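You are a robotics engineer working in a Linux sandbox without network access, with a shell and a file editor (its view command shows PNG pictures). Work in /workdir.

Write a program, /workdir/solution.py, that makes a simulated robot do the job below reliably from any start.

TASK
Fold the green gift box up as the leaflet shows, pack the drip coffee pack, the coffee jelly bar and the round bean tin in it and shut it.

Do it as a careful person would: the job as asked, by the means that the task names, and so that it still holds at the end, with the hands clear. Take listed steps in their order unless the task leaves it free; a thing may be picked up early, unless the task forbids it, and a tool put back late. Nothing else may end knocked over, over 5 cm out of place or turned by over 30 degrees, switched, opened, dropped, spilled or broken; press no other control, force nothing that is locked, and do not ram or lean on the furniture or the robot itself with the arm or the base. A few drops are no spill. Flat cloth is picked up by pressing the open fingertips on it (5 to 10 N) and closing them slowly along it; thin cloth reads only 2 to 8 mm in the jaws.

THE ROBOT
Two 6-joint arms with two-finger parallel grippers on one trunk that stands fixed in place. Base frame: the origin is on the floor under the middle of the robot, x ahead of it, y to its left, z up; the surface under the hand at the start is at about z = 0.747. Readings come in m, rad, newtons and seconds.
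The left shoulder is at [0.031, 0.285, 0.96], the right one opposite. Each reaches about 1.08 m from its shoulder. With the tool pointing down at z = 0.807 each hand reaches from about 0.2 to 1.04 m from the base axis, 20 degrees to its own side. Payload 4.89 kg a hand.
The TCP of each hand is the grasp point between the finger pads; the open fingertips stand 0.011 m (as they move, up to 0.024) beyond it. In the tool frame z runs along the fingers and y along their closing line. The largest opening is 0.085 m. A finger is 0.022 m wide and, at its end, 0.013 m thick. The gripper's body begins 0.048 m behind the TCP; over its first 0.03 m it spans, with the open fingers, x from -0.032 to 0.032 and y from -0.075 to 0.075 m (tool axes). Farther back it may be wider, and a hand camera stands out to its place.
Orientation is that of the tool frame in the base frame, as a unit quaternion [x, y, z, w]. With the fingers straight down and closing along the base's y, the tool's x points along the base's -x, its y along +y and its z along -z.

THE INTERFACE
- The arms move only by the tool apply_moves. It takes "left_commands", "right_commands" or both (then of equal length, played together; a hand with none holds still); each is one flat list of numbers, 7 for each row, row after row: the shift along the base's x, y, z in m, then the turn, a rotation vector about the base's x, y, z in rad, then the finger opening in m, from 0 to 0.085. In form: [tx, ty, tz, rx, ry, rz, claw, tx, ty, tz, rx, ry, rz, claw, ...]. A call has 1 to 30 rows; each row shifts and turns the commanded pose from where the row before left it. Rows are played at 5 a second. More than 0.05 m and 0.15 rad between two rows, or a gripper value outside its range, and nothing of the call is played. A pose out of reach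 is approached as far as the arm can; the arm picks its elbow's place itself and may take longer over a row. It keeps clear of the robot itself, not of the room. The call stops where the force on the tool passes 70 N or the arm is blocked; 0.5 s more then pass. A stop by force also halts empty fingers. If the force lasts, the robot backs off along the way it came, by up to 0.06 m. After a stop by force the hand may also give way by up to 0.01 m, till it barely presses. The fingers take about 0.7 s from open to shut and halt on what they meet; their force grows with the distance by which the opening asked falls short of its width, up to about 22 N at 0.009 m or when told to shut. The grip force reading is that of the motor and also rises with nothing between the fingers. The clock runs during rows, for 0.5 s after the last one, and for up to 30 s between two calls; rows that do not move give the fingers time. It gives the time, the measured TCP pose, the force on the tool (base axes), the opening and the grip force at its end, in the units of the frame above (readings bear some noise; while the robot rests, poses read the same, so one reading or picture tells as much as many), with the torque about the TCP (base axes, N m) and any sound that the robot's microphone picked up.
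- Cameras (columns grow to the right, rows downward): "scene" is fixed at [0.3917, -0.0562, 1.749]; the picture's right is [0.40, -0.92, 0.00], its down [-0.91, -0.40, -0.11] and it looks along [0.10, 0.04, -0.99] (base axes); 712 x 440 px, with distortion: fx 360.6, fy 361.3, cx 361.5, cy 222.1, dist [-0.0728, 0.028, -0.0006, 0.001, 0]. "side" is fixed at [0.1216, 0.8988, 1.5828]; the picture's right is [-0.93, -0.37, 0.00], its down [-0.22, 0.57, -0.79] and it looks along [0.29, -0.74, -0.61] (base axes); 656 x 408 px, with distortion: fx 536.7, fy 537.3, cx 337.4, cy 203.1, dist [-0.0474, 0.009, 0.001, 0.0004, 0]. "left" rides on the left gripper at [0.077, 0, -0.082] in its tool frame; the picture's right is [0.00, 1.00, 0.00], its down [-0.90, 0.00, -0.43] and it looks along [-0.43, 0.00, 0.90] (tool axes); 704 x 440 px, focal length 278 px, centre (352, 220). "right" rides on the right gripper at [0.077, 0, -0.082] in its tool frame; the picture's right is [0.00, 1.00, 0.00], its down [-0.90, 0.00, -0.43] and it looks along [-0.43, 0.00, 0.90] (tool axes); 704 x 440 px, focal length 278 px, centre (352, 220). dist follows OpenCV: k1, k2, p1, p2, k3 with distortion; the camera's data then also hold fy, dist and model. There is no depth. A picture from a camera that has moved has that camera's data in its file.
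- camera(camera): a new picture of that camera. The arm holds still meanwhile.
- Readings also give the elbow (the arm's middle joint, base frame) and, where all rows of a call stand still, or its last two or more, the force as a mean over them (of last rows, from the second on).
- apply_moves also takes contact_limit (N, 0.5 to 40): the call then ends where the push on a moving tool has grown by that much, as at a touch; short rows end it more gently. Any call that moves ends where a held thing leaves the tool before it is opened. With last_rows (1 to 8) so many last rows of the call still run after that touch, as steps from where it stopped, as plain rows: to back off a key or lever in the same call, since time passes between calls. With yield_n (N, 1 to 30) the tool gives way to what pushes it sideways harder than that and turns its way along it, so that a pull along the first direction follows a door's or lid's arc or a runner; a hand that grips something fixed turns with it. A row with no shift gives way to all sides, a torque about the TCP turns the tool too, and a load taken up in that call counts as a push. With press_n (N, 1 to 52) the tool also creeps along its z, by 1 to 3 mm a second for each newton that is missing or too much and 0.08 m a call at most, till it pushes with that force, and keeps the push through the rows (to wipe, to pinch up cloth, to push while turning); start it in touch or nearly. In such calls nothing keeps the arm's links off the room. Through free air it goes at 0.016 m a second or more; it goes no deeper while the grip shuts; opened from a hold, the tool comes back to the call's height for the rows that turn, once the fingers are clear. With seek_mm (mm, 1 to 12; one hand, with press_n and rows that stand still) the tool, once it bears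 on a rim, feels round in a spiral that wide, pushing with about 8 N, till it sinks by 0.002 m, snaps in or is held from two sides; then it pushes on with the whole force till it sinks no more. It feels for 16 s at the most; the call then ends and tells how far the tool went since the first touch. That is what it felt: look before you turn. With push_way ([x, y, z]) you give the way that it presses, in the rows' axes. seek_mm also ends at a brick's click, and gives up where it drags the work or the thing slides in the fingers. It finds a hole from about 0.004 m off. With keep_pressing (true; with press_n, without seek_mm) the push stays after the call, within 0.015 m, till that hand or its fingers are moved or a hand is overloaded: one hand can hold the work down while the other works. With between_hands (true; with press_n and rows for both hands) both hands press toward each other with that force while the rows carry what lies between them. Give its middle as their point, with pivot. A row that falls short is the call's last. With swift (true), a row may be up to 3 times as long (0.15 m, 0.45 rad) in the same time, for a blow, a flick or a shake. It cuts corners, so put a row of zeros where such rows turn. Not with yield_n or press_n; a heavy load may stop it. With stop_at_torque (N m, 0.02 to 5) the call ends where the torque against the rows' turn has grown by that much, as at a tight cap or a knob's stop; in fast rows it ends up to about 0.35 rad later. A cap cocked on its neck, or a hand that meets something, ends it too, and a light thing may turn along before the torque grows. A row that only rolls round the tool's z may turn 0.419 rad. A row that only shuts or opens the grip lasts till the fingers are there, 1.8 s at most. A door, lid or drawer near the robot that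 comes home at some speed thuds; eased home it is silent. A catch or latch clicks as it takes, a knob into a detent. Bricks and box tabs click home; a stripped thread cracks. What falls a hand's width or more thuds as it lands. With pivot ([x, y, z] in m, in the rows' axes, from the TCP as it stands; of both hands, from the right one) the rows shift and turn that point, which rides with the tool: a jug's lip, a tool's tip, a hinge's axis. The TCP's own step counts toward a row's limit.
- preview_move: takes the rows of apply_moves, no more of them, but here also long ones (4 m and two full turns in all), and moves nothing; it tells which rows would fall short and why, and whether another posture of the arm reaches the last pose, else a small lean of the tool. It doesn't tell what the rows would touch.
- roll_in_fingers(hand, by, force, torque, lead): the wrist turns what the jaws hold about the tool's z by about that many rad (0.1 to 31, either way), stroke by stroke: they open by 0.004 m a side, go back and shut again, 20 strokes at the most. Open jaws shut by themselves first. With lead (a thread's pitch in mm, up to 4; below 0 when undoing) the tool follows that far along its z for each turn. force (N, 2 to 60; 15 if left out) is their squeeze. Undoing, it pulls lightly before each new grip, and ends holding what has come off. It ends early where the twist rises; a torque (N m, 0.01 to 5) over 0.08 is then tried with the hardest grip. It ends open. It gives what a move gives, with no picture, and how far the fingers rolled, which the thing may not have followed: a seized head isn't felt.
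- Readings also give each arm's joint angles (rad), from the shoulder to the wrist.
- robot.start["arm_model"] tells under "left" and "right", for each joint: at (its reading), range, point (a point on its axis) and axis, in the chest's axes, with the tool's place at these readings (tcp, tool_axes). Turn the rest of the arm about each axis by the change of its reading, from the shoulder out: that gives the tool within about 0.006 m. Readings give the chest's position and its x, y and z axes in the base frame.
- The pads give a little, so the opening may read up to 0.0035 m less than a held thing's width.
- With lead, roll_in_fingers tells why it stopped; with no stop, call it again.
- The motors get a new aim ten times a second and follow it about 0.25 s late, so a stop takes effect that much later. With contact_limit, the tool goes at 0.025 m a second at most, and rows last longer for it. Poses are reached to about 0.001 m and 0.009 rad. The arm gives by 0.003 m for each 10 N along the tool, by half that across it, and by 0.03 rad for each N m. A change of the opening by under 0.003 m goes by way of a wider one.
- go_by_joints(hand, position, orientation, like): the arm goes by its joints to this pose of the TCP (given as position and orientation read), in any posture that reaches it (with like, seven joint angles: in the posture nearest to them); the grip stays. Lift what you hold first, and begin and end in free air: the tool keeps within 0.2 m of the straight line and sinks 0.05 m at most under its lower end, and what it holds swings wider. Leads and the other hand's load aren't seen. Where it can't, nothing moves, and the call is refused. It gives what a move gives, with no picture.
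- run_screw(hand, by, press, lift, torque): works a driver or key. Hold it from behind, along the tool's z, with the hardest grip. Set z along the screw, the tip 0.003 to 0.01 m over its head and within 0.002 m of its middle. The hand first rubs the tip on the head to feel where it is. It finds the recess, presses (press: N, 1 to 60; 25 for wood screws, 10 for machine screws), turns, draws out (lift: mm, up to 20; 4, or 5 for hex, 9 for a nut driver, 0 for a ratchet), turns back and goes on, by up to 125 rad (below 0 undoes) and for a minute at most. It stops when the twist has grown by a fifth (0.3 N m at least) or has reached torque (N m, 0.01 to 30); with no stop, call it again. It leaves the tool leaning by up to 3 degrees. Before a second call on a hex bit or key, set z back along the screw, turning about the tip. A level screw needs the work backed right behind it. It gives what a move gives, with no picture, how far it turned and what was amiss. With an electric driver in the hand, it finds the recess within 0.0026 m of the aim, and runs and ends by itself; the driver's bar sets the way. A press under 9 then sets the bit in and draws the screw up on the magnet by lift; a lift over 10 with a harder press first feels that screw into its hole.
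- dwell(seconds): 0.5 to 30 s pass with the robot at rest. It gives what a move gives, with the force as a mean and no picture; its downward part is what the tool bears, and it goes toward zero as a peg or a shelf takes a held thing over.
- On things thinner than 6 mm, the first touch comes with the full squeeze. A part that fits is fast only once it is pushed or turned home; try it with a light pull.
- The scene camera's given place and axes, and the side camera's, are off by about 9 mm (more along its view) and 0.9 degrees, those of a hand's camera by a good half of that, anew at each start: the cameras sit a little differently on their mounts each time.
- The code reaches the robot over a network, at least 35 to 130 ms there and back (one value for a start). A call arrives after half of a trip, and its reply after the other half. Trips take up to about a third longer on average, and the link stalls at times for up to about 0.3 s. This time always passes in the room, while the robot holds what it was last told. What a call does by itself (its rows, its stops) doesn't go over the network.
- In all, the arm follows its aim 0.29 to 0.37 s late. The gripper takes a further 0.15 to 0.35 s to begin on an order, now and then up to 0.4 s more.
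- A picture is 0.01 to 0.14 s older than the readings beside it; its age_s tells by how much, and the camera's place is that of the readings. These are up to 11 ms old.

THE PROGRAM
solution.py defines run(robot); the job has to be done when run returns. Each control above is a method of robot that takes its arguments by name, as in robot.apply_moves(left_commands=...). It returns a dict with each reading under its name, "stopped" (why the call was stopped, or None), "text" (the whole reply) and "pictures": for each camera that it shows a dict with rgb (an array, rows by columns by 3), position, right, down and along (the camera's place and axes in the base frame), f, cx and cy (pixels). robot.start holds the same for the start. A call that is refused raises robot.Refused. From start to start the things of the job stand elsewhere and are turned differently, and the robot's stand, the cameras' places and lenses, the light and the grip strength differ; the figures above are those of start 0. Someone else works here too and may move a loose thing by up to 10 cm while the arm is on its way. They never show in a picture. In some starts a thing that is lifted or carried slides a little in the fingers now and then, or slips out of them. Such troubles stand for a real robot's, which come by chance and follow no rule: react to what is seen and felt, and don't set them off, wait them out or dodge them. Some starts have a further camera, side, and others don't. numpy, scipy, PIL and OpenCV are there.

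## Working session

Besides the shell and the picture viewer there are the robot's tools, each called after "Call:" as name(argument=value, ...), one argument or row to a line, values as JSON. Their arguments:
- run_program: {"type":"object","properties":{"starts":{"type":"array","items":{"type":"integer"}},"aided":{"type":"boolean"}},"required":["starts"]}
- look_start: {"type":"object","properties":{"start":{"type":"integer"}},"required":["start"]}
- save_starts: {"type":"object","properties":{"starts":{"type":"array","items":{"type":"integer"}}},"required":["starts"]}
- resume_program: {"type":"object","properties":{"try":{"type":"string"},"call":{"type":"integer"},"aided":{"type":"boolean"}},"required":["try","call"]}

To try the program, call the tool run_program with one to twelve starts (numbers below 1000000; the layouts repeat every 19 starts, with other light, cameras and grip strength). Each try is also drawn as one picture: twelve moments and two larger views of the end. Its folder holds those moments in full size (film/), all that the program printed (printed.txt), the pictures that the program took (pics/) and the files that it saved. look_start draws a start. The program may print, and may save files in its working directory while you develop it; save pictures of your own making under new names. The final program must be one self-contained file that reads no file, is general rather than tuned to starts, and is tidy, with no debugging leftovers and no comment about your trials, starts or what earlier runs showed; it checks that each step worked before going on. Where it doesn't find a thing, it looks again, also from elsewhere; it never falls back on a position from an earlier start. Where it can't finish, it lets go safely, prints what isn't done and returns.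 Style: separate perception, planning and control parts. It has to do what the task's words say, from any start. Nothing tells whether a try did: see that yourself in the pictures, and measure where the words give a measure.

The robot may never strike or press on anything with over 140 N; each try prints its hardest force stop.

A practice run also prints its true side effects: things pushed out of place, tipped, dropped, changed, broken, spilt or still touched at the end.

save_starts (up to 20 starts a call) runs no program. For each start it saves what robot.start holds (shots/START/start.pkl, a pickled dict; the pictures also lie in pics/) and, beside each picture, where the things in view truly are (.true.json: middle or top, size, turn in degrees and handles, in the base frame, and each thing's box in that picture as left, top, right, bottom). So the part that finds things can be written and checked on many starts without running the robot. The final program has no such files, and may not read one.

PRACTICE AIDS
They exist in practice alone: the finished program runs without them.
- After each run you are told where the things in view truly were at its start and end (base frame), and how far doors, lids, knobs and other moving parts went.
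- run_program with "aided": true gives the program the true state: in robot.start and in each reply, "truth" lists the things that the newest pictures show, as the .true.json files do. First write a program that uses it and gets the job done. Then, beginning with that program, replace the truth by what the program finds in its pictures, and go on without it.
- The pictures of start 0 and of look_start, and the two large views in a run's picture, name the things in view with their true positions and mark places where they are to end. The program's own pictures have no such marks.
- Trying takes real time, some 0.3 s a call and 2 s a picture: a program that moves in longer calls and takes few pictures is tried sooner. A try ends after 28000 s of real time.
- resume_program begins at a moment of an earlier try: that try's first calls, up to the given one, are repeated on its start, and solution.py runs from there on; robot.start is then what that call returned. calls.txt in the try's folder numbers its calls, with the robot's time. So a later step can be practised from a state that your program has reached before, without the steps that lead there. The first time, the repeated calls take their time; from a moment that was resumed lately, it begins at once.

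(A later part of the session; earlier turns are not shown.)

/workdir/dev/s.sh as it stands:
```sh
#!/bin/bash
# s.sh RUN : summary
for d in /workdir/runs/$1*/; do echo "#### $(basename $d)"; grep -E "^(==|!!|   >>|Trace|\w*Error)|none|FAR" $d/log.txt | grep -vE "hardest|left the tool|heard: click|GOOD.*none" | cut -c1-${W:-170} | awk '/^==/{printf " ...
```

Call:
run_program(
  starts=[38,39,41,44,45,47,48,49,50,54],
  aided=true,
)

```text
start 38: the program ran to its end; ended at 747 s after 490 calls; force stops 0; side effects: none; picture: runs/055_start38/film.png
truly, at the start (base frame, m): green gift box middle [0.391, -0.059, 0.748], turned -87.0 degrees; drip coffee pack middle [0.584, 0.166, 0.758], turned -165.0 degrees; green gift box inside top [0.395, -0.058, 0.749], turned -87.0 degrees; coffee jelly bar middle [0.552, 0.256, 0.757], turned 16.0 degrees; round bean tin middle [0.524, -0.279, 0.758], turned -25.0 degrees; leaflet middle [0.759, -0.46, 0.88], turned -90.0 degrees; green gift box left lid wing middle [0.561, 0.058, 0.748], turned to 0.0 degrees (shut 90.0, open 0.0); green gift box left back ear middle [0.471, 0.06, 0.748], turned to 0.0 degrees (shut 90.0, open 0.0); green gift box right lid wing middle [0.573, -0.155, 0.748], turned to 0.0 degrees (shut 90.0, open 0.0); green gift box left inner wall middle [0.38, 0.132, 0.748], turned to 0.0 degrees (shut 90.0, open 0.0); green gift box left wall top middle [0.382, 0.098, 0.748], turned to 0.0 degrees (shut 90.0, open 0.0); green gift box left outer wall middle [0.384, 0.064, 0.748], turned to -0.0 degrees (shut 90.0, open 0.0); green gift box right back ear middle [0.484, -0.167, 0.748], turned to 0.0 degrees (shut 90.0, open 0.0); green gift box lid middle [0.566, -0.048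, 0.748], turned to -0.0 degrees (shut 90.0, open 0.0); green gift box back wall middle [0.479, -0.053, 0.748], turned to -0.0 degrees (shut 90.0, open 0.0); green gift box tuck flap middle [0.649, -0.043, 0.748], turned to -0.0 degrees (shut 90.0, open 0.0)
truly, at the end (base frame, m): green gift box middle [0.539, 0.07, 0.748], turned -92.0 degrees; drip coffee pack middle [0.545, 0.121, 0.76], turned 178.0 degrees; green gift box inside top [0.543, 0.07, 0.749], turned -92.0 degrees; coffee jelly bar middle [0.534, 0.013, 0.759], turned -5.0 degrees; green gift box left wall top middle [0.542, 0.158, 0.812], turned to 88.9 degrees (shut 90.0, open 0.0); green gift box right wall top middle [0.535, -0.019, 0.812], turned to 94.7 degrees (shut 90.0, open 0.0); green gift box left lid wing middle [0.543, 0.152, 0.789], turned to 89.0 degrees (shut 90.0, open 0.0); green gift box right lid wing middle [0.536, -0.013, 0.789], turned to 89.0 degrees (shut 90.0, open 0.0); green gift box left outer wall middle [0.542, 0.161, 0.78], turned to 89.6 degrees (shut 90.0, open 0.0); green gift box right outer wall middle [0.535, -0.021, 0.78], turned to 89.6 degrees (shut 90.0, open 0.0); green gift box left inner wall middle [0.542, 0.155, 0.781], turned to 90.4 degrees (shut 90.0, open 0.0); green gift box right inner wall middle [0.535, -0.016, 0.78], turned to 84.6 degrees (shut 90.0, open 0.0); green gift box right back ear middle [0.567, -0.02, 0.779], turned to 89.5 degrees (shut 90.0, open 0.0); green gift box left front ear middle [0.511, 0.159, 0.779], turned to 89.5 degrees (shut 90.0, open 0.0); green gift box left back ear middle [0.574, 0.157, 0.779], turned to 89.5 degrees (shut 90.0, open 0.0); green gift box right front ear middle [0.504, -0.018, 0.779], turned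 to 89.5 degrees (shut 90.0, open 0.0)
truly, parts that move: green gift box left lid wing turns from 90 (shut) to 0 (open) degrees: 0 at the start, 0 to 97 on the way, 89 at the end; green gift box left back ear turns from 90 (shut) to 0 (open) degrees: 0 at the start, 0 to 135.6 on the way, 89.5 at the end; green gift box right lid wing turns from 90 (shut) to 0 (open) degrees: 0 at the start, -8.8 to 92.5 on the way, 89 at the end; green gift box left inner wall turns from 90 (shut) to 0 (open) degrees: 0 at the start, 0 to 97.9 on the way, 90.4 at the end; green gift box left wall top turns from 90 (shut) to 0 (open) degrees: 0 at the start, 0 to 101.7 on the way, 88.9 at the end; green gift box left outer wall turns from 90 (shut) to 0 (open) degrees: -0 at the start, -0 to 90.3 on the way, 89.6 at the end; green gift box right back ear turns from 90 (shut) to 0 (open) degrees: 0 at the start, 0 to 137.7 on the way, 89.5 at the end; green gift box lid turns from 90 (shut) to 0 (open) degrees: -0 at the start, -7.7 to 89.8 on the way, 89.8 at the end
END

start 39: the program ran to its end; ended at 700 s after 463 calls; force stops 0; side effects: none; picture: runs/055_start39/film.png
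truly, at the start (base frame, m): green gift box middle [0.687, -0.023, 0.748], turned -108.0 degrees; drip coffee pack middle [0.653, 0.31, 0.758], turned 94.0 degrees; green gift box inside top [0.691, -0.024, 0.749], turned -108.0 degrees; coffee jelly bar middle [0.779, 0.296, 0.757], turned -14.0 degrees; round bean tin middle [0.582, -0.368, 0.758], turned -103.0 degrees; green gift box right inner wall middle [0.628, -0.205, 0.748], turned to 0.0 degrees (shut 90.0, open 0.0); green gift box right wall top middle [0.639, -0.173, 0.748], turned to 0.0 degrees (shut 90.0, open 0.0); green gift box right front ear middle [0.57, -0.104, 0.748], turned to -0.0 degrees (shut 90.0, open 0.0); green gift box right outer wall middle [0.649, -0.14, 0.748], turned to -0.0 degrees (shut 90.0, open 0.0); green gift box right back ear middle [0.735, -0.158, 0.748], turned to 0.0 degrees (shut 90.0, open 0.0); green gift box left inner wall middle [0.746, 0.159, 0.748], turned to 0.0 degrees (shut 90.0, open 0.0); green gift box left front ear middle [0.64, 0.111, 0.748], turned to -0.0 degrees (shut 90.0, open 0.0); green gift box left wall top middle [0.736, 0.126, 0.748], turned to 0.0 degrees (shut 90.0, open 0.0); green gift box front wall middle [0.604, 0.004, 0.748], turned to 0.0 degrees (shut 90.0, open 0.0); green gift box left outer wall middle [0.725, 0.094, 0.748], turned to -0.0 degrees (shut 90.0, open 0.0); green gift box right lid wing middle [0.822, -0.179, 0.748], turned to 0.0 degrees (shut 90.0, open 0.0)
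truly, at the end (base frame, m): green gift box middle [0.6, 0.061, 0.748], turned -91.0 degrees; drip coffee pack middle [0.601, 0.112, 0.76], turned 179.0 degrees; green gift box inside top [0.604, 0.061, 0.749], turned -91.0 degrees; coffee jelly bar middle [0.596, 0.001, 0.759], turned -1.0 degrees; round bean tin middle [0.598, 0.051, 0.76], turned -102.0 degrees; green gift box left wall top middle [0.602, 0.15, 0.812], turned to 89.0 degrees (shut 90.0, open 0.0); green gift box right wall top middle [0.598, -0.028, 0.812], turned to 88.4 degrees (shut 90.0, open 0.0); green gift box left lid wing middle [0.602, 0.144, 0.789], turned to 89.0 degrees (shut 90.0, open 0.0); green gift box right lid wing middle [0.599, -0.022, 0.789], turned to 89.0 degrees (shut 90.0, open 0.0); green gift box left outer wall middle [0.602, 0.152, 0.78], turned to 89.6 degrees (shut 90.0, open 0.0); green gift box right outer wall middle [0.598, -0.03, 0.78], turned to 89.6 degrees (shut 90.0, open 0.0); green gift box left inner wall middle [0.602, 0.147, 0.781], turned to 90.4 degrees (shut 90.0, open 0.0); green gift box left front ear middle [0.57, 0.15, 0.779], turned to 89.5 degrees (shut 90.0, open 0.0); green gift box right inner wall middle [0.598, -0.025, 0.781], turned to 90.9 degrees (shut 90.0, open 0.0); green gift box left back ear middle [0.633, 0.149, 0.779], turned to 89.5 degrees (shut 90.0, open 0.0); green gift box right back ear middle [0.63, -0.028, 0.779], turned to 89.5 degrees (shut 90.0, open 0.0)
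truly, parts that move: green gift box right inner wall turns from 90 (shut) to 0 (open) degrees: 0 at the start, 0 to 106.1 on the way, 90.9 at the end; green gift box right wall top turns from 90 (shut) to 0 (open) degrees: 0 at the start, -0.3 to 102.3 on the way, 88.4 at the end; green gift box right front ear turns from 90 (shut) to 0 (open) degrees: -0 at the start, -0 to 130.8 on the way, 89.5 at the end; green gift box right outer wall turns from 90 (shut) to 0 (open) degrees: -0 at the start, -0.5 to 90.9 on the way, 89.6 at the end; green gift box right back ear turns from 90 (shut) to 0 (open) degrees: 0 at the start, 0 to 137.8 on the way, 89.5 at the end; green gift box left inner wall turns from 90 (shut) to 0 (open) degrees: 0 at the start, 0 to 94.4 on the way, 90.4 at the end; green gift box left front ear turns from 90 (shut) to 0 (open) degrees: -0 at the start, -0 to 135.1 on the way, 89.5 at the end; green gift box left wall top turns from 90 (shut) to 0 (open) degrees: 0 at the start, 0 to 103.3 on the way, 89 at the end
END

start 41: the program ran to its end; ended at 731 s after 471 calls; force stops 0; side effects: none; picture: runs/055_start41/film.png
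truly, at the start (base frame, m): green gift box middle [0.642, 0.098, 0.748], turned -72.0 degrees; drip coffee pack middle [0.875, 0.339, 0.758], turned 31.0 degrees; green gift box inside top [0.646, 0.099, 0.749], turned -72.0 degrees; coffee jelly bar middle [0.854, 0.203, 0.759], turned 39.0 degrees; round bean tin middle [0.691, -0.2, 0.758], turned 104.0 degrees; green gift box right front ear middle [0.595, -0.037, 0.748], turned to -0.0 degrees (shut 90.0, open 0.0); green gift box right wall top middle [0.69, -0.052, 0.748], turned to -0.0 degrees (shut 90.0, open 0.0); green gift box right outer wall middle [0.68, -0.019, 0.748], turned to -0.0 degrees (shut 90.0, open 0.0); green gift box right inner wall middle [0.701, -0.084, 0.748], turned to -0.0 degrees (shut 90.0, open 0.0); green gift box front wall middle [0.559, 0.071, 0.748], turned to 0.0 degrees (shut 90.0, open 0.0); green gift box right back ear middle [0.759, 0.016, 0.748], turned to 0.0 degrees (shut 90.0, open 0.0); green gift box left inner wall middle [0.584, 0.28, 0.748], turned to -0.0 degrees (shut 90.0, open 0.0); green gift box left wall top middle [0.594, 0.247, 0.748], turned to -0.0 degrees (shut 90.0, open 0.0); green gift box left front ear middle [0.525, 0.179, 0.748], turned to 0.0 degrees (shut 90.0, open 0.0); green gift box back wall middle [0.726, 0.125, 0.748], turned to -0.0 degrees (shut 90.0, open 0.0); green gift box left outer wall middle [0.604, 0.215, 0.748], turned to 0.0 degrees (shut 90.0, open 0.0)
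truly, at the end (base frame, m): green gift box middle [0.606, 0.071, 0.748], turned -93.0 degrees; drip coffee pack middle [0.608, 0.122, 0.76], turned -3.0 degrees; green gift box inside top [0.61, 0.071, 0.749], turned -93.0 degrees; coffee jelly bar middle [0.598, 0.01, 0.759], turned -3.0 degrees; round bean tin middle [0.606, 0.061, 0.76], turned 97.0 degrees; green gift box left wall top middle [0.61, 0.16, 0.812], turned to 87.9 degrees (shut 90.0, open 0.0); green gift box right wall top middle [0.601, -0.017, 0.812], turned to 88.2 degrees (shut 90.0, open 0.0); green gift box left lid wing middle [0.61, 0.154, 0.79], turned to 89.0 degrees (shut 90.0, open 0.0); green gift box right lid wing middle [0.602, -0.012, 0.79], turned to 89.0 degrees (shut 90.0, open 0.0); green gift box left outer wall middle [0.61, 0.162, 0.78], turned to 89.6 degrees (shut 90.0, open 0.0); green gift box right outer wall middle [0.601, -0.02, 0.78], turned to 89.6 degrees (shut 90.0, open 0.0); green gift box left inner wall middle [0.61, 0.157, 0.781], turned to 91.5 degrees (shut 90.0, open 0.0); green gift box right inner wall middle [0.601, -0.015, 0.781], turned to 91.2 degrees (shut 90.0, open 0.0); green gift box left front ear middle [0.578, 0.161, 0.779], turned to 89.5 degrees (shut 90.0, open 0.0); green gift box right back ear middle [0.633, -0.019, 0.779], turned to 89.5 degrees (shut 90.0, open 0.0); green gift box left back ear middle [0.642, 0.158, 0.779], turned to 89.5 degrees (shut 90.0, open 0.0)
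truly, parts that move: green gift box right front ear turns from 90 (shut) to 0 (open) degrees: -0 at the start, -0 to 138.2 on the way, 89.5 at the end; green gift box right wall top turns from 90 (shut) to 0 (open) degrees: -0 at the start, -0.5 to 103.3 on the way, 88.2 at the end; green gift box right outer wall turns from 90 (shut) to 0 (open) degrees: -0 at the start, -0.5 to 93.8 on the way, 89.6 at the end; green gift box right inner wall turns from 90 (shut) to 0 (open) degrees: -0 at the start, -0 to 94.8 on the way, 91.2 at the end; green gift box front wall turns from 90 (shut) to 0 (open) degrees: 0 at the start, -24.6 to 137 on the way, 88.8 at the end; green gift box right back ear turns from 90 (shut) to 0 (open) degrees: 0 at the start, 0 to 140.9 on the way, 89.5 at the end; green gift box left inner wall turns from 90 (shut) to 0 (open) degrees: -0 at the start, -0 to 92.2 on the way, 91.5 at the end; green gift box left wall top turns from 90 (shut) to 0 (open) degrees: -0 at the start, -0 to 103.4 on the way, 87.9 at the end
END

start 44: the program ran to its end; ended at 702 s after 456 calls; force stops 0; side effects: none; picture: runs/055_start44/film.png
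truly, at the start (base frame, m): green gift box middle [0.684, 0.066, 0.748], turned -46.0 degrees; drip coffee pack middle [0.8, 0.398, 0.758], turned -82.0 degrees; green gift box inside top [0.687, 0.069, 0.749], turned -46.0 degrees; coffee jelly bar middle [0.888, 0.399, 0.757], turned -110.0 degrees; round bean tin middle [0.766, -0.199, 0.758], turned 126.0 degrees; green gift box front wall middle [0.621, 0.005, 0.748], turned to 0.0 degrees (shut 90.0, open 0.0); green gift box right front ear middle [0.701, -0.075, 0.748], turned to -0.0 degrees (shut 90.0, open 0.0); green gift box left lid wing middle [0.735, 0.265, 0.748], turned to 0.0 degrees (shut 90.0, open 0.0); green gift box left back ear middle [0.666, 0.208, 0.748], turned to 0.0 degrees (shut 90.0, open 0.0); green gift box left front ear middle [0.543, 0.087, 0.748], turned to -0.0 degrees (shut 90.0, open 0.0); green gift box left inner wall middle [0.55, 0.203, 0.748], turned to -0.0 degrees (shut 90.0, open 0.0); green gift box left wall top middle [0.574, 0.179, 0.748], turned to -0.0 degrees (shut 90.0, open 0.0); green gift box left outer wall middle [0.598, 0.154, 0.748], turned to -0.0 degrees (shut 90.0, open 0.0); green gift box right outer wall middle [0.77, -0.022, 0.748], turned to -0.0 degrees (shut 90.0, open 0.0); green gift box right wall top middle [0.794, -0.046, 0.748], turned to 0.0 degrees (shut 90.0, open 0.0); green gift box right inner wall middle [0.817, -0.07, 0.748], turned to 0.0 degrees (shut 90.0, open 0.0)
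truly, at the end (base frame, m): green gift box middle [0.641, 0.08, 0.748], turned -91.0 degrees; drip coffee pack middle [0.637, 0.132, 0.76], turned -1.0 degrees; green gift box inside top [0.645, 0.08, 0.749], turned -91.0 degrees; coffee jelly bar middle [0.639, 0.023, 0.759], turned 178.0 degrees; round bean tin middle [0.64, 0.075, 0.76], turned 126.0 degrees; green gift box left wall top middle [0.642, 0.169, 0.812], turned to 88.2 degrees (shut 90.0, open 0.0); green gift box right wall top middle [0.64, -0.009, 0.812], turned to 88.7 degrees (shut 90.0, open 0.0); green gift box left lid wing middle [0.643, 0.163, 0.79], turned to 89.0 degrees (shut 90.0, open 0.0); green gift box right lid wing middle [0.64, -0.003, 0.79], turned to 89.0 degrees (shut 90.0, open 0.0); green gift box left outer wall middle [0.642, 0.171, 0.78], turned to 89.6 degrees (shut 90.0, open 0.0); green gift box right outer wall middle [0.64, -0.011, 0.78], turned to 89.6 degrees (shut 90.0, open 0.0); green gift box left inner wall middle [0.642, 0.166, 0.781], turned to 91.2 degrees (shut 90.0, open 0.0); green gift box right inner wall middle [0.64, -0.006, 0.781], turned to 90.7 degrees (shut 90.0, open 0.0); green gift box right back ear middle [0.671, -0.009, 0.779], turned to 89.5 degrees (shut 90.0, open 0.0); green gift box left back ear middle [0.674, 0.168, 0.779], turned to 89.5 degrees (shut 90.0, open 0.0); green gift box left front ear middle [0.611, 0.169, 0.779], turned to 89.5 degrees (shut 90.0, open 0.0)
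truly, parts that move: green gift box front wall turns from 90 (shut) to 0 (open) degrees: 0 at the start, -25.7 to 135.2 on the way, 88.8 at the end; green gift box right front ear turns from 90 (shut) to 0 (open) degrees: -0 at the start, -0 to 137.5 on the way, 89.5 at the end; green gift box left lid wing turns from 90 (shut) to 0 (open) degrees: 0 at the start, 0 to 94.3 on the way, 89 at the end; green gift box left back ear turns from 90 (shut) to 0 (open) degrees: 0 at the start, 0 to 138.3 on the way, 89.5 at the end; green gift box left front ear turns from 90 (shut) to 0 (open) degrees: -0 at the start, -0 to 134.5 on the way, 89.5 at the end; green gift box left inner wall turns from 90 (shut) to 0 (open) degrees: -0 at the start, -0 to 92.1 on the way, 91.2 at the end; green gift box left wall top turns from 90 (shut) to 0 (open) degrees: -0 at the start, -0.3 to 103.7 on the way, 88.2 at the end; green gift box left outer wall turns from 90 (shut) to 0 (open) degrees: -0 at the start, -0 to 92.1 on the way, 89.6 at the end
END

start 45: the program ran to its end; ended at 711 s after 469 calls; force stops 0; side effects: none; picture: runs/055_start45/film.png
truly, at the start (base frame, m): green gift box middle [0.696, 0.031, 0.748], turned -69.0 degrees; drip coffee pack middle [0.672, 0.372, 0.758], turned 31.0 degrees; green gift box inside top [0.7, 0.033, 0.749], turned -69.0 degrees; coffee jelly bar middle [0.81, 0.257, 0.757], turned 35.0 degrees; round bean tin middle [0.635, -0.395, 0.758], turned -12.0 degrees; green gift box right front ear middle [0.656, -0.105, 0.748], turned to -0.0 degrees (shut 90.0, open 0.0); green gift box left inner wall middle [0.628, 0.21, 0.748], turned to 0.0 degrees (shut 90.0, open 0.0); green gift box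 left front ear middle [0.575, 0.106, 0.748], turned to -0.0 degrees (shut 90.0, open 0.0); green gift box left wall top middle [0.64, 0.178, 0.748], turned to 0.0 degrees (shut 90.0, open 0.0); green gift box left outer wall middle [0.653, 0.146, 0.748], turned to -0.0 degrees (shut 90.0, open 0.0); green gift box right wall top middle [0.752, -0.116, 0.748], turned to 0.0 degrees (shut 90.0, open 0.0); green gift box front wall middle [0.614, 0.0, 0.748], turned to 0.0 degrees (shut 90.0, open 0.0); green gift box right outer wall middle [0.74, -0.084, 0.748], turned to -0.0 degrees (shut 90.0, open 0.0); green gift box right inner wall middle [0.764, -0.147, 0.748], turned to 0.0 degrees (shut 90.0, open 0.0); green gift box left back ear middle [0.737, 0.168, 0.748], turned to 0.0 degrees (shut 90.0, open 0.0); green gift box right back ear middle [0.817, -0.044, 0.748], turned to 0.0 degrees (shut 90.0, open 0.0)
truly, at the end (base frame, m): green gift box middle [0.656, 0.07, 0.748], turned -92.0 degrees; drip coffee pack middle [0.66, 0.121, 0.76], turned -4.0 degrees; green gift box inside top [0.66, 0.07, 0.749], turned -92.0 degrees; coffee jelly bar middle [0.655, 0.008, 0.759], turned -2.0 degrees; round bean tin middle [0.655, 0.059, 0.76], turned -13.0 degrees; green gift box left wall top middle [0.66, 0.159, 0.812], turned to 88.4 degrees (shut 90.0, open 0.0); green gift box right wall top middle [0.653, -0.019, 0.812], turned to 89.3 degrees (shut 90.0, open 0.0); green gift box left lid wing middle [0.661, 0.153, 0.788], turned to 89.0 degrees (shut 90.0, open 0.0); green gift box left outer wall middle [0.66, 0.161, 0.78], turned to 89.6 degrees (shut 90.0, open 0.0); green gift box right lid wing middle [0.655, -0.013, 0.788], turned to 89.0 degrees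 (shut 90.0, open 0.0); green gift box left inner wall middle [0.659, 0.156, 0.781], turned to 91.0 degrees (shut 90.0, open 0.0); green gift box right outer wall middle [0.653, -0.021, 0.78], turned to 89.6 degrees (shut 90.0, open 0.0); green gift box left front ear middle [0.628, 0.16, 0.779], turned to 89.5 degrees (shut 90.0, open 0.0); green gift box right inner wall middle [0.653, -0.016, 0.781], turned to 90.1 degrees (shut 90.0, open 0.0); green gift box left back ear middle [0.692, 0.157, 0.779], turned to 89.5 degrees (shut 90.0, open 0.0); green gift box right back ear middle [0.685, -0.02, 0.779], turned to 89.5 degrees (shut 90.0, open 0.0)
truly, parts that move: green gift box right front ear turns from 90 (shut) to 0 (open) degrees: -0 at the start, -0.1 to 136.3 on the way, 89.5 at the end; green gift box left inner wall turns from 90 (shut) to 0 (open) degrees: 0 at the start, 0 to 96.9 on the way, 91 at the end; green gift box left front ear turns from 90 (shut) to 0 (open) degrees: -0 at the start, -0.1 to 136.8 on the way, 89.5 at the end; green gift box left wall top turns from 90 (shut) to 0 (open) degrees: 0 at the start, -0.1 to 97.9 on the way, 88.4 at the end; green gift box left outer wall turns from 90 (shut) to 0 (open) degrees: -0 at the start, -0.7 to 92.3 on the way, 89.6 at the end; green gift box right wall top turns from 90 (shut) to 0 (open) degrees: 0 at the start, -0.3 to 96.2 on the way, 89.3 at the end; green gift box front wall turns from 90 (shut) to 0 (open) degrees: 0 at the start, -25.2 to 137.3 on the way, 88.9 at the end; green gift box right outer wall turns from 90 (shut) to 0 (open) degrees: -0 at the start, -0.5 to 92.3 on the way, 89.6 at the end
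END

start 47: the program ran to its end; ended at 759 s after 499 calls; force stops 0; side effects: none; picture: runs/055_start47/film.png
truly, at the start (base frame, m): green gift box middle [0.751, -0.028, 0.748], turned -83.0 degrees; drip coffee pack middle [0.823, 0.254, 0.758], turned -75.0 degrees; green gift box inside top [0.755, -0.027, 0.749], turned -83.0 degrees; coffee jelly bar middle [0.685, 0.322, 0.757], turned 58.0 degrees; round bean tin middle [0.788, -0.318, 0.758], turned 115.0 degrees; green gift box left inner wall middle [0.727, 0.162, 0.748], turned to 0.0 degrees (shut 90.0, open 0.0); green gift box left front ear middle [0.651, 0.074, 0.748], turned to -0.0 degrees (shut 90.0, open 0.0); green gift box left wall top middle [0.731, 0.128, 0.748], turned to 0.0 degrees (shut 90.0, open 0.0); green gift box left outer wall middle [0.736, 0.094, 0.748], turned to -0.0 degrees (shut 90.0, open 0.0); green gift box right front ear middle [0.679, -0.151, 0.748], turned to -0.0 degrees (shut 90.0, open 0.0); green gift box front wall middle [0.664, -0.039, 0.748], turned to 0.0 degrees (shut 90.0, open 0.0); green gift box right outer wall middle [0.766, -0.15, 0.748], turned to -0.0 degrees (shut 90.0, open 0.0); green gift box right wall top middle [0.771, -0.184, 0.748], turned to 0.0 degrees (shut 90.0, open 0.0); green gift box right inner wall middle [0.775, -0.217, 0.748], turned to 0.0 degrees (shut 90.0, open 0.0); green gift box left back ear middle [0.823, 0.095, 0.748], turned to 0.0 degrees (shut 90.0, open 0.0)
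truly, at the end (base frame, m): green gift box middle [0.657, 0.063, 0.748], turned -92.0 degrees; drip coffee pack middle [0.656, 0.116, 0.76], turned -3.0 degrees; coffee jelly bar middle [0.649, 0.005, 0.759], turned -5.0 degrees; green gift box left wall top middle [0.66, 0.152, 0.812], turned to 87.8 degrees (shut 90.0, open 0.0); green gift box right wall top middle [0.653, -0.026, 0.812], turned to 88.5 degrees (shut 90.0, open 0.0); green gift box left lid wing middle [0.659, 0.146, 0.789], turned to 89.0 degrees (shut 90.0, open 0.0); green gift box right lid wing middle [0.653, -0.02, 0.789], turned to 89.0 degrees (shut 90.0, open 0.0); green gift box left outer wall middle [0.66, 0.154, 0.78], turned to 89.6 degrees (shut 90.0, open 0.0); green gift box right outer wall middle [0.653, -0.028, 0.78], turned to 89.6 degrees (shut 90.0, open 0.0); green gift box left inner wall middle [0.66, 0.149, 0.781], turned to 91.6 degrees (shut 90.0, open 0.0); green gift box right inner wall middle [0.653, -0.023, 0.781], turned to 90.8 degrees (shut 90.0, open 0.0); green gift box left front ear middle [0.628, 0.153, 0.779], turned to 89.5 degrees (shut 90.0, open 0.0); green gift box left back ear middle [0.691, 0.15, 0.778], turned to 89.5 degrees (shut 90.0, open 0.0); green gift box right front ear middle [0.621, -0.024, 0.779], turned to 89.5 degrees (shut 90.0, open 0.0); green gift box lid middle [0.657, 0.063, 0.813], turned to 88.5 degrees (shut 90.0, open 0.0); green gift box tuck flap middle [0.603, 0.065, 0.786], turned to 91.0 degrees (shut 90.0, open 0.0)
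truly, parts that move: green gift box left inner wall turns from 90 (shut) to 0 (open) degrees: 0 at the start, 0 to 92.2 on the way, 91.6 at the end; green gift box left front ear turns from 90 (shut) to 0 (open) degrees: -0 at the start, -0.1 to 134.8 on the way, 89.5 at the end; green gift box left wall top turns from 90 (shut) to 0 (open) degrees: 0 at the start, -0.1 to 102.5 on the way, 87.8 at the end; green gift box left outer wall turns from 90 (shut) to 0 (open) degrees: -0 at the start, -0.5 to 90.1 on the way, 89.6 at the end; green gift box right front ear turns from 90 (shut) to 0 (open) degrees: -0 at the start, -0 to 134.9 on the way, 89.5 at the end; green gift box front wall turns from 90 (shut) to 0 (open) degrees: 0 at the start, -24.7 to 136.5 on the way, 88.7 at the end; green gift box right outer wall turns from 90 (shut) to 0 (open) degrees: -0 at the start, -0.5 to 90.4 on the way, 89.6 at the end; green gift box right wall top turns from 90 (shut) to 0 (open) degrees: 0 at the start, -0.3 to 103.6 on the way, 88.5 at the end
END

start 48: the program ran to its end; ended at 763 s after 491 calls; force stops 1, the hardest at 70 N; side effects: none; picture: runs/055_start48/film.png
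truly, at the start (base frame, m): green gift box middle [0.677, -0.052, 0.748], turned -98.0 degrees; drip coffee pack middle [0.665, 0.262, 0.758], turned 97.0 degrees; green gift box inside top [0.681, -0.052, 0.749], turned -98.0 degrees; coffee jelly bar middle [0.722, 0.346, 0.757], turned -180.0 degrees; round bean tin middle [0.62, -0.37, 0.758], turned -73.0 degrees; green gift box right front ear middle [0.575, -0.151, 0.748], turned to -0.0 degrees (shut 90.0, open 0.0); green gift box right wall top middle [0.654, -0.207, 0.748], turned to 0.0 degrees (shut 90.0, open 0.0); green gift box right outer wall middle [0.659, -0.173, 0.748], turned to -0.0 degrees (shut 90.0, open 0.0); green gift box right inner wall middle [0.649, -0.241, 0.748], turned to 0.0 degrees (shut 90.0, open 0.0); green gift box front wall middle [0.59, -0.039, 0.748], turned to 0.0 degrees (shut 90.0, open 0.0); green gift box left front ear middle [0.608, 0.073, 0.748], turned to -0.0 degrees (shut 90.0, open 0.0); green gift box left inner wall middle [0.705, 0.137, 0.748], turned to 0.0 degrees (shut 90.0, open 0.0); green gift box left wall top middle [0.7, 0.104, 0.748], turned to 0.0 degrees (shut 90.0, open 0.0); green gift box right back ear middle [0.746, -0.176, 0.748], turned to 0.0 degrees (shut 90.0, open 0.0); green gift box left outer wall middle [0.695, 0.07, 0.748], turned to -0.0 degrees (shut 90.0, open 0.0); green gift box back wall middle [0.764, -0.065, 0.748], turned to -0.0 degrees (shut 90.0, open 0.0)
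truly, at the end (base frame, m): green gift box middle [0.647, 0.068, 0.748], turned -93.0 degrees; drip coffee pack middle [0.652, 0.119, 0.76], turned 176.0 degrees; coffee jelly bar middle [0.641, 0.009, 0.759], turned 176.0 degrees; round bean tin middle [0.648, 0.059, 0.76], turned -80.0 degrees; green gift box left wall top middle [0.653, 0.157, 0.812], turned to 89.0 degrees (shut 90.0, open 0.0); green gift box right wall top middle [0.642, -0.021, 0.812], turned to 88.7 degrees (shut 90.0, open 0.0); green gift box left lid wing middle [0.655, 0.151, 0.79], turned to 89.0 degrees (shut 90.0, open 0.0); green gift box right lid wing middle [0.645, -0.015, 0.79], turned to 89.0 degrees (shut 90.0, open 0.0); green gift box left outer wall middle [0.653, 0.159, 0.78], turned to 89.6 degrees (shut 90.0, open 0.0); green gift box right outer wall middle [0.642, -0.023, 0.78], turned to 89.6 degrees (shut 90.0, open 0.0); green gift box left inner wall middle [0.653, 0.154, 0.781], turned to 90.4 degrees (shut 90.0, open 0.0); green gift box right back ear middle [0.675, -0.022, 0.779], turned to 89.5 degrees (shut 90.0, open 0.0); green gift box left front ear middle [0.621, 0.158, 0.779], turned to 89.5 degrees (shut 90.0, open 0.0); green gift box right inner wall middle [0.642, -0.018, 0.781], turned to 90.6 degrees (shut 90.0, open 0.0); green gift box right front ear middle [0.61, -0.019, 0.779], turned to 89.5 degrees (shut 90.0, open 0.0); green gift box lid middle [0.651, 0.068, 0.814], turned to 90.7 degrees (shut 90.0, open 0.0)
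truly, parts that move: green gift box right front ear turns from 90 (shut) to 0 (open) degrees: -0 at the start, -0 to 136.7 on the way, 89.5 at the end; green gift box right wall top turns from 90 (shut) to 0 (open) degrees: 0 at the start, -0.2 to 103.3 on the way, 88.7 at the end; green gift box right outer wall turns from 90 (shut) to 0 (open) degrees: -0 at the start, -0.4 to 90.4 on the way, 89.6 at the end; green gift box right inner wall turns from 90 (shut) to 0 (open) degrees: 0 at the start, 0 to 93.6 on the way, 90.6 at the end; green gift box front wall turns from 90 (shut) to 0 (open) degrees: 0 at the start, -24.6 to 136.4 on the way, 88.9 at the end; green gift box left front ear turns from 90 (shut) to 0 (open) degrees: -0 at the start, -0 to 135.5 on the way, 89.5 at the end; green gift box left inner wall turns from 90 (shut) to 0 (open) degrees: 0 at the start, 0 to 93.8 on the way, 90.4 at the end; green gift box left wall top turns from 90 (shut) to 0 (open) degrees: 0 at the start, 0 to 103.3 on the way, 89 at the end
END

start 49: the program ran to its end; ended at 653 s after 432 calls; force stops 0; side effects: none; picture: runs/055_start49/film.png
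truly, at the start (base frame, m): green gift box middle [0.502, 0.049, 0.748], turned -98.0 degrees; drip coffee pack middle [0.675, 0.518, 0.758], turned 150.0 degrees; green gift box inside top [0.506, 0.048, 0.749], turned -98.0 degrees; coffee jelly bar middle [0.648, 0.374, 0.757], turned -29.0 degrees; round bean tin middle [0.498, -0.275, 0.758], turned -62.0 degrees; green gift box right back ear middle [0.572, -0.075, 0.748], turned to 0.0 degrees (shut 90.0, open 0.0); green gift box right outer wall middle [0.485, -0.073, 0.748], turned to -0.0 degrees (shut 90.0, open 0.0); green gift box back wall middle [0.589, 0.037, 0.748], turned to -0.0 degrees (shut 90.0, open 0.0); green gift box right wall top middle [0.481, -0.107, 0.748], turned to 0.0 degrees (shut 90.0, open 0.0); green gift box right lid wing middle [0.662, -0.081, 0.748], turned to 0.0 degrees (shut 90.0, open 0.0); green gift box right inner wall middle [0.476, -0.141, 0.748], turned to 0.0 degrees (shut 90.0, open 0.0); green gift box lid middle [0.675, 0.025, 0.748], turned to -0.0 degrees (shut 90.0, open 0.0); green gift box right front ear middle [0.401, -0.052, 0.748], turned to -0.0 degrees (shut 90.0, open 0.0); green gift box front wall middle [0.415, 0.061, 0.748], turned to 0.0 degrees (shut 90.0, open 0.0); green gift box left inner wall middle [0.528, 0.238, 0.748], turned to 0.0 degrees (shut 90.0, open 0.0); green gift box left back ear middle [0.603, 0.149, 0.748], turned to 0.0 degrees (shut 90.0, open 0.0)
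truly, at the end (base frame, m): green gift box middle [0.556, 0.066, 0.748], turned -88.0 degrees; drip coffee pack middle [0.548, 0.115, 0.76], turned -178.0 degrees; green gift box inside top [0.56, 0.066, 0.749], turned -88.0 degrees; coffee jelly bar middle [0.556, 0.004, 0.759], turned 3.0 degrees; round bean tin middle [0.556, 0.054, 0.76], turned -64.0 degrees; green gift box left wall top middle [0.553, 0.155, 0.812], turned to 87.7 degrees (shut 90.0, open 0.0); green gift box right wall top middle [0.559, -0.023, 0.812], turned to 88.5 degrees (shut 90.0, open 0.0); green gift box left lid wing middle [0.552, 0.149, 0.789], turned to 89.0 degrees (shut 90.0, open 0.0); green gift box right lid wing middle [0.557, -0.017, 0.789], turned to 89.0 degrees (shut 90.0, open 0.0); green gift box left outer wall middle [0.553, 0.157, 0.78], turned to 89.6 degrees (shut 90.0, open 0.0); green gift box right outer wall middle [0.559, -0.025, 0.78], turned to 89.6 degrees (shut 90.0, open 0.0); green gift box left inner wall middle [0.553, 0.152, 0.781], turned to 91.7 degrees (shut 90.0, open 0.0); green gift box left back ear middle [0.584, 0.156, 0.778], turned to 89.5 degrees (shut 90.0, open 0.0); green gift box right inner wall middle [0.558, -0.02, 0.781], turned to 90.8 degrees (shut 90.0, open 0.0); green gift box left front ear middle [0.521, 0.154, 0.779], turned to 89.5 degrees (shut 90.0, open 0.0); green gift box right front ear middle [0.527, -0.023, 0.779], turned to 89.5 degrees (shut 90.0, open 0.0)
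truly, parts that move: green gift box right back ear turns from 90 (shut) to 0 (open) degrees: 0 at the start, 0 to 138.1 on the way, 89.5 at the end; green gift box right outer wall turns from 90 (shut) to 0 (open) degrees: -0 at the start, -0.5 to 90.4 on the way, 89.6 at the end; green gift box back wall turns from 90 (shut) to 0 (open) degrees: -0 at the start, -0.1 to 90.8 on the way, 90.8 at the end; green gift box right wall top turns from 90 (shut) to 0 (open) degrees: 0 at the start, 0 to 102.6 on the way, 88.5 at the end; green gift box right lid wing turns from 90 (shut) to 0 (open) degrees: 0 at the start, -9.4 to 94.4 on the way, 89 at the end; green gift box right inner wall turns from 90 (shut) to 0 (open) degrees: 0 at the start, 0 to 95.8 on the way, 90.8 at the end; green gift box lid turns from 90 (shut) to 0 (open) degrees: -0 at the start, -6.9 to 88.5 on the way, 88.5 at the end; green gift box right front ear turns from 90 (shut) to 0 (open) degrees: -0 at the start, -0 to 131 on the way, 89.5 at the end
END

start 50: the program ran to its end; ended at 737 s after 472 calls; force stops 0; side effects: none; picture: runs/055_start50/film.png
truly, at the start (base frame, m): green gift box middle [0.662, 0.08, 0.748], turned -96.0 degrees; drip coffee pack middle [0.75, 0.351, 0.758], turned -55.0 degrees; green gift box inside top [0.666, 0.08, 0.749], turned -96.0 degrees; coffee jelly bar middle [0.854, 0.253, 0.757], turned 98.0 degrees; round bean tin middle [0.706, -0.396, 0.758], turned 154.0 degrees; green gift box right inner wall middle [0.642, -0.11, 0.748], turned to 0.0 degrees (shut 90.0, open 0.0); green gift box left front ear middle [0.588, 0.202, 0.748], turned to -0.0 degrees (shut 90.0, open 0.0); green gift box right wall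 top middle [0.645, -0.076, 0.748], turned to 0.0 degrees (shut 90.0, open 0.0); green gift box left wall top middle [0.679, 0.237, 0.748], turned to 0.0 degrees (shut 90.0, open 0.0); green gift box left inner wall middle [0.682, 0.27, 0.748], turned to 0.0 degrees (shut 90.0, open 0.0); green gift box right outer wall middle [0.649, -0.042, 0.748], turned to -0.0 degrees (shut 90.0, open 0.0); green gift box left outer wall middle [0.675, 0.203, 0.748], turned to -0.0 degrees (shut 90.0, open 0.0); green gift box right front ear middle [0.564, -0.023, 0.748], turned to -0.0 degrees (shut 90.0, open 0.0); green gift box front wall middle [0.575, 0.09, 0.748], turned to 0.0 degrees (shut 90.0, open 0.0); green gift box right back ear middle [0.736, -0.042, 0.748], turned to 0.0 degrees (shut 90.0, open 0.0); green gift box left back ear middle [0.76, 0.184, 0.748], turned to 0.0 degrees (shut 90.0, open 0.0)
truly, at the end (base frame, m): green gift box middle [0.596, 0.074, 0.748], turned -92.0 degrees; drip coffee pack middle [0.6, 0.129, 0.76], turned -5.0 degrees; green gift box inside top [0.6, 0.074, 0.749], turned -92.0 degrees; coffee jelly bar middle [0.593, 0.019, 0.759], turned 177.0 degrees; round bean tin middle [0.596, 0.066, 0.76], turned 149.0 degrees; green gift box right wall top middle [0.592, -0.015, 0.812], turned to 88.5 degrees (shut 90.0, open 0.0); green gift box left wall top middle [0.6, 0.163, 0.812], turned to 88.5 degrees (shut 90.0, open 0.0); green gift box right lid wing middle [0.592, -0.009, 0.789], turned to 89.0 degrees (shut 90.0, open 0.0); green gift box left lid wing middle [0.599, 0.157, 0.789], turned to 89.0 degrees (shut 90.0, open 0.0); green gift box right outer wall middle [0.592, -0.017, 0.78], turned to 89.6 degrees (shut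 90.0, open 0.0); green gift box right inner wall middle [0.593, -0.012, 0.781], turned to 90.9 degrees (shut 90.0, open 0.0); green gift box left outer wall middle [0.6, 0.165, 0.78], turned to 89.6 degrees (shut 90.0, open 0.0); green gift box left inner wall middle [0.599, 0.16, 0.781], turned to 90.9 degrees (shut 90.0, open 0.0); green gift box right front ear middle [0.561, -0.013, 0.779], turned to 89.5 degrees (shut 90.0, open 0.0); green gift box left front ear middle [0.568, 0.164, 0.779], turned to 89.5 degrees (shut 90.0, open 0.0); green gift box left back ear middle [0.631, 0.161, 0.778], turned to 89.5 degrees (shut 90.0, open 0.0)
truly, parts that move: green gift box right inner wall turns from 90 (shut) to 0 (open) degrees: 0 at the start, 0 to 95 on the way, 90.9 at the end; green gift box left front ear turns from 90 (shut) to 0 (open) degrees: -0 at the start, -0 to 135.1 on the way, 89.5 at the end; green gift box right wall top turns from 90 (shut) to 0 (open) degrees: 0 at the start, -0.2 to 103 on the way, 88.5 at the end; green gift box left wall top turns from 90 (shut) to 0 (open) degrees: 0 at the start, -0.4 to 103.1 on the way, 88.5 at the end; green gift box left inner wall turns from 90 (shut) to 0 (open) degrees: 0 at the start, 0 to 96.6 on the way, 90.9 at the end; green gift box right outer wall turns from 90 (shut) to 0 (open) degrees: -0 at the start, -0 to 91.6 on the way, 89.6 at the end; green gift box left outer wall turns from 90 (shut) to 0 (open) degrees: -0 at the start, -0.1 to 90.4 on the way, 89.6 at the end; green gift box right front ear turns from 90 (shut) to 0 (open) degrees: -0 at the start, -0 to 135.8 on the way, 89.5 at the end
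END

start 54: the program ran to its end; ended at 737 s after 493 calls; force stops 0; side effects: none; picture: runs/055_start54/film.png
truly, at the start (base frame, m): green gift box middle [0.596, 0.024, 0.748], turned -112.0 degrees; drip coffee pack middle [0.554, 0.315, 0.758], turned -90.0 degrees; green gift box inside top [0.6, 0.022, 0.749], turned -112.0 degrees; coffee jelly bar middle [0.682, 0.266, 0.758], turned -71.0 degrees; round bean tin middle [0.526, -0.252, 0.758], turned -167.0 degrees; green gift box right lid wing middle [0.72, -0.141, 0.748], turned to 0.0 degrees (shut 90.0, open 0.0); green gift box right back ear middle [0.634, -0.114, 0.748], turned to 0.0 degrees (shut 90.0, open 0.0); green gift box left inner wall middle [0.668, 0.201, 0.748], turned to -0.0 degrees (shut 90.0, open 0.0); leaflet middle [0.909, -0.46, 0.88], turned -90.0 degrees; green gift box left wall top middle [0.655, 0.17, 0.748], turned to -0.0 degrees (shut 90.0, open 0.0); green gift box right inner wall middle [0.525, -0.154, 0.748], turned to 0.0 degrees (shut 90.0, open 0.0); green gift box left front ear middle [0.559, 0.161, 0.748], turned to -0.0 degrees (shut 90.0, open 0.0); green gift box left outer wall middle [0.642, 0.138, 0.748], turned to -0.0 degrees (shut 90.0, open 0.0); green gift box right wall top middle [0.538, -0.122, 0.748], turned to 0.0 degrees (shut 90.0, open 0.0); green gift box right outer wall middle [0.55, -0.09, 0.748], turned to -0.0 degrees (shut 90.0, open 0.0); green gift box lid middle [0.759, -0.042, 0.748], turned to -0.0 degrees (shut 90.0, open 0.0)
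truly, at the end (base frame, m): green gift box middle [0.584, 0.068, 0.748], turned -92.0 degrees; drip coffee pack middle [0.581, 0.12, 0.76], turned -2.0 degrees; green gift box inside top [0.588, 0.068, 0.749], turned -92.0 degrees; coffee jelly bar middle [0.58, 0.008, 0.759], turned -2.0 degrees; round bean tin middle [0.583, 0.059, 0.76], turned -174.0 degrees; green gift box left wall top middle [0.587, 0.157, 0.812], turned to 88.4 degrees (shut 90.0, open 0.0); green gift box right wall top middle [0.582, -0.02, 0.812], turned to 88.2 degrees (shut 90.0, open 0.0); green gift box left lid wing middle [0.588, 0.151, 0.789], turned to 89.0 degrees (shut 90.0, open 0.0); green gift box left outer wall middle [0.587, 0.159, 0.78], turned to 89.6 degrees (shut 90.0, open 0.0); green gift box right lid wing middle [0.582, -0.015, 0.789], turned to 89.0 degrees (shut 90.0, open 0.0); green gift box left inner wall middle [0.587, 0.154, 0.781], turned to 91.0 degrees (shut 90.0, open 0.0); green gift box left front ear middle [0.556, 0.158, 0.779], turned to 89.5 degrees (shut 90.0, open 0.0); green gift box right outer wall middle [0.581, -0.023, 0.78], turned to 89.6 degrees (shut 90.0, open 0.0); green gift box left back ear middle [0.619, 0.156, 0.779], turned to 89.5 degrees (shut 90.0, open 0.0); green gift box right inner wall middle [0.582, -0.017, 0.781], turned to 91.1 degrees (shut 90.0, open 0.0); green gift box right back ear middle [0.613, -0.021, 0.779], turned to 89.5 degrees (shut 90.0, open 0.0)
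truly, parts that move: green gift box right lid wing turns from 90 (shut) to 0 (open) degrees: 0 at the start, -9.2 to 92.9 on the way, 89 at the end; green gift box right back ear turns from 90 (shut) to 0 (open) degrees: 0 at the start, 0 to 138.9 on the way, 89.5 at the end; green gift box left inner wall turns from 90 (shut) to 0 (open) degrees: -0 at the start, -0 to 94.4 on the way, 91 at the end; green gift box left wall top turns from 90 (shut) to 0 (open) degrees: -0 at the start, -0 to 103.5 on the way, 88.4 at the end; green gift box right inner wall turns from 90 (shut) to 0 (open) degrees: 0 at the start, 0 to 91.9 on the way, 91.1 at the end; green gift box left front ear turns from 90 (shut) to 0 (open) degrees: -0 at the start, -0 to 135.3 on the way, 89.5 at the end; green gift box left outer wall turns from 90 (shut) to 0 (open) degrees: -0 at the start, -0.5 to 91.3 on the way, 89.6 at the end; green gift box right wall top turns from 90 (shut) to 0 (open) degrees: 0 at the start, 0 to 103.3 on the way, 88.2 at the end
END
```

```bash
cd /workdir; dev/s.sh 055
```

```text
#### 055_start38
0@0 1@15 2@58 3@101 4@121 5@156 6@180 7@208 8@223 9@248 10@286 11@319 12@338 13@376 14@414 15@444 16@481 end@490 
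#### 055_start39
0@0 1@15 2@38 3@94 4@114 5@149 6@173 7@201 8@216 9@241 10@279 11@312 12@312 13@350 14@388 15@418 16@454 end@463 
#### 055_start41
0@0 1@15 2@58 3@101 4@121 5@156 6@180 7@208 8@223 9@248 10@287 11@320 12@320 13@358 14@396 15@426 16@462 end@471 
#### 055_start44
0@0 1@15 2@45 3@88 4@108 5@143 6@167 7@195 8@210 9@235 10@273 11@305 12@305 13@343 14@381 15@411 16@447 end@456 
#### 055_start45
0@0 1@15 2@58 3@101 4@121 5@156 6@180 7@208 8@223 9@248 10@286 11@318 12@318 13@356 14@394 15@424 16@460 end@469 
#### 055_start47
0@0 1@15 2@78 3@121 4@141 5@176 6@200 7@228 8@243 9@268 10@305 11@338 12@338 13@376 14@414 15@444 16@490 end@499 
#### 055_start48
0@0 1@15 2@58 
   >> stopped in row 3 (left hand): the force on the tool passed its limit at 70 N (the readings are from after the stop); the commanded pose is now the measured one
!! Trouble: stopped in row 3 (left hand): the force on the tool passed its limit at 70 N (the readings are from after the stop).
3@122 4@142 5@177 6@201 7@229 8@244 9@269 10@307 11@340 12@340 13@378 14@416 15@446 16@482 end@491 
#### 055_start49
0@0 1@15 2@22 3@65 4@85 5@120 6@144 7@172 8@187 9@212 10@248 11@281 12@281 13@319 14@357 15@387 16@423 end@432 
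#### 055_start50
0@0 1@15 2@58 3@101 4@121 5@156 6@180 7@208 8@223 9@248 10@286 11@321 12@321 13@359 14@397 15@427 16@463 end@472 
#### 055_start54
0@0 1@15 2@78 3@121 4@141 5@176 6@200 7@228 8@243 9@268 10@307 11@342 12@342 13@380 14@418 15@448 16@484 end@493 
```

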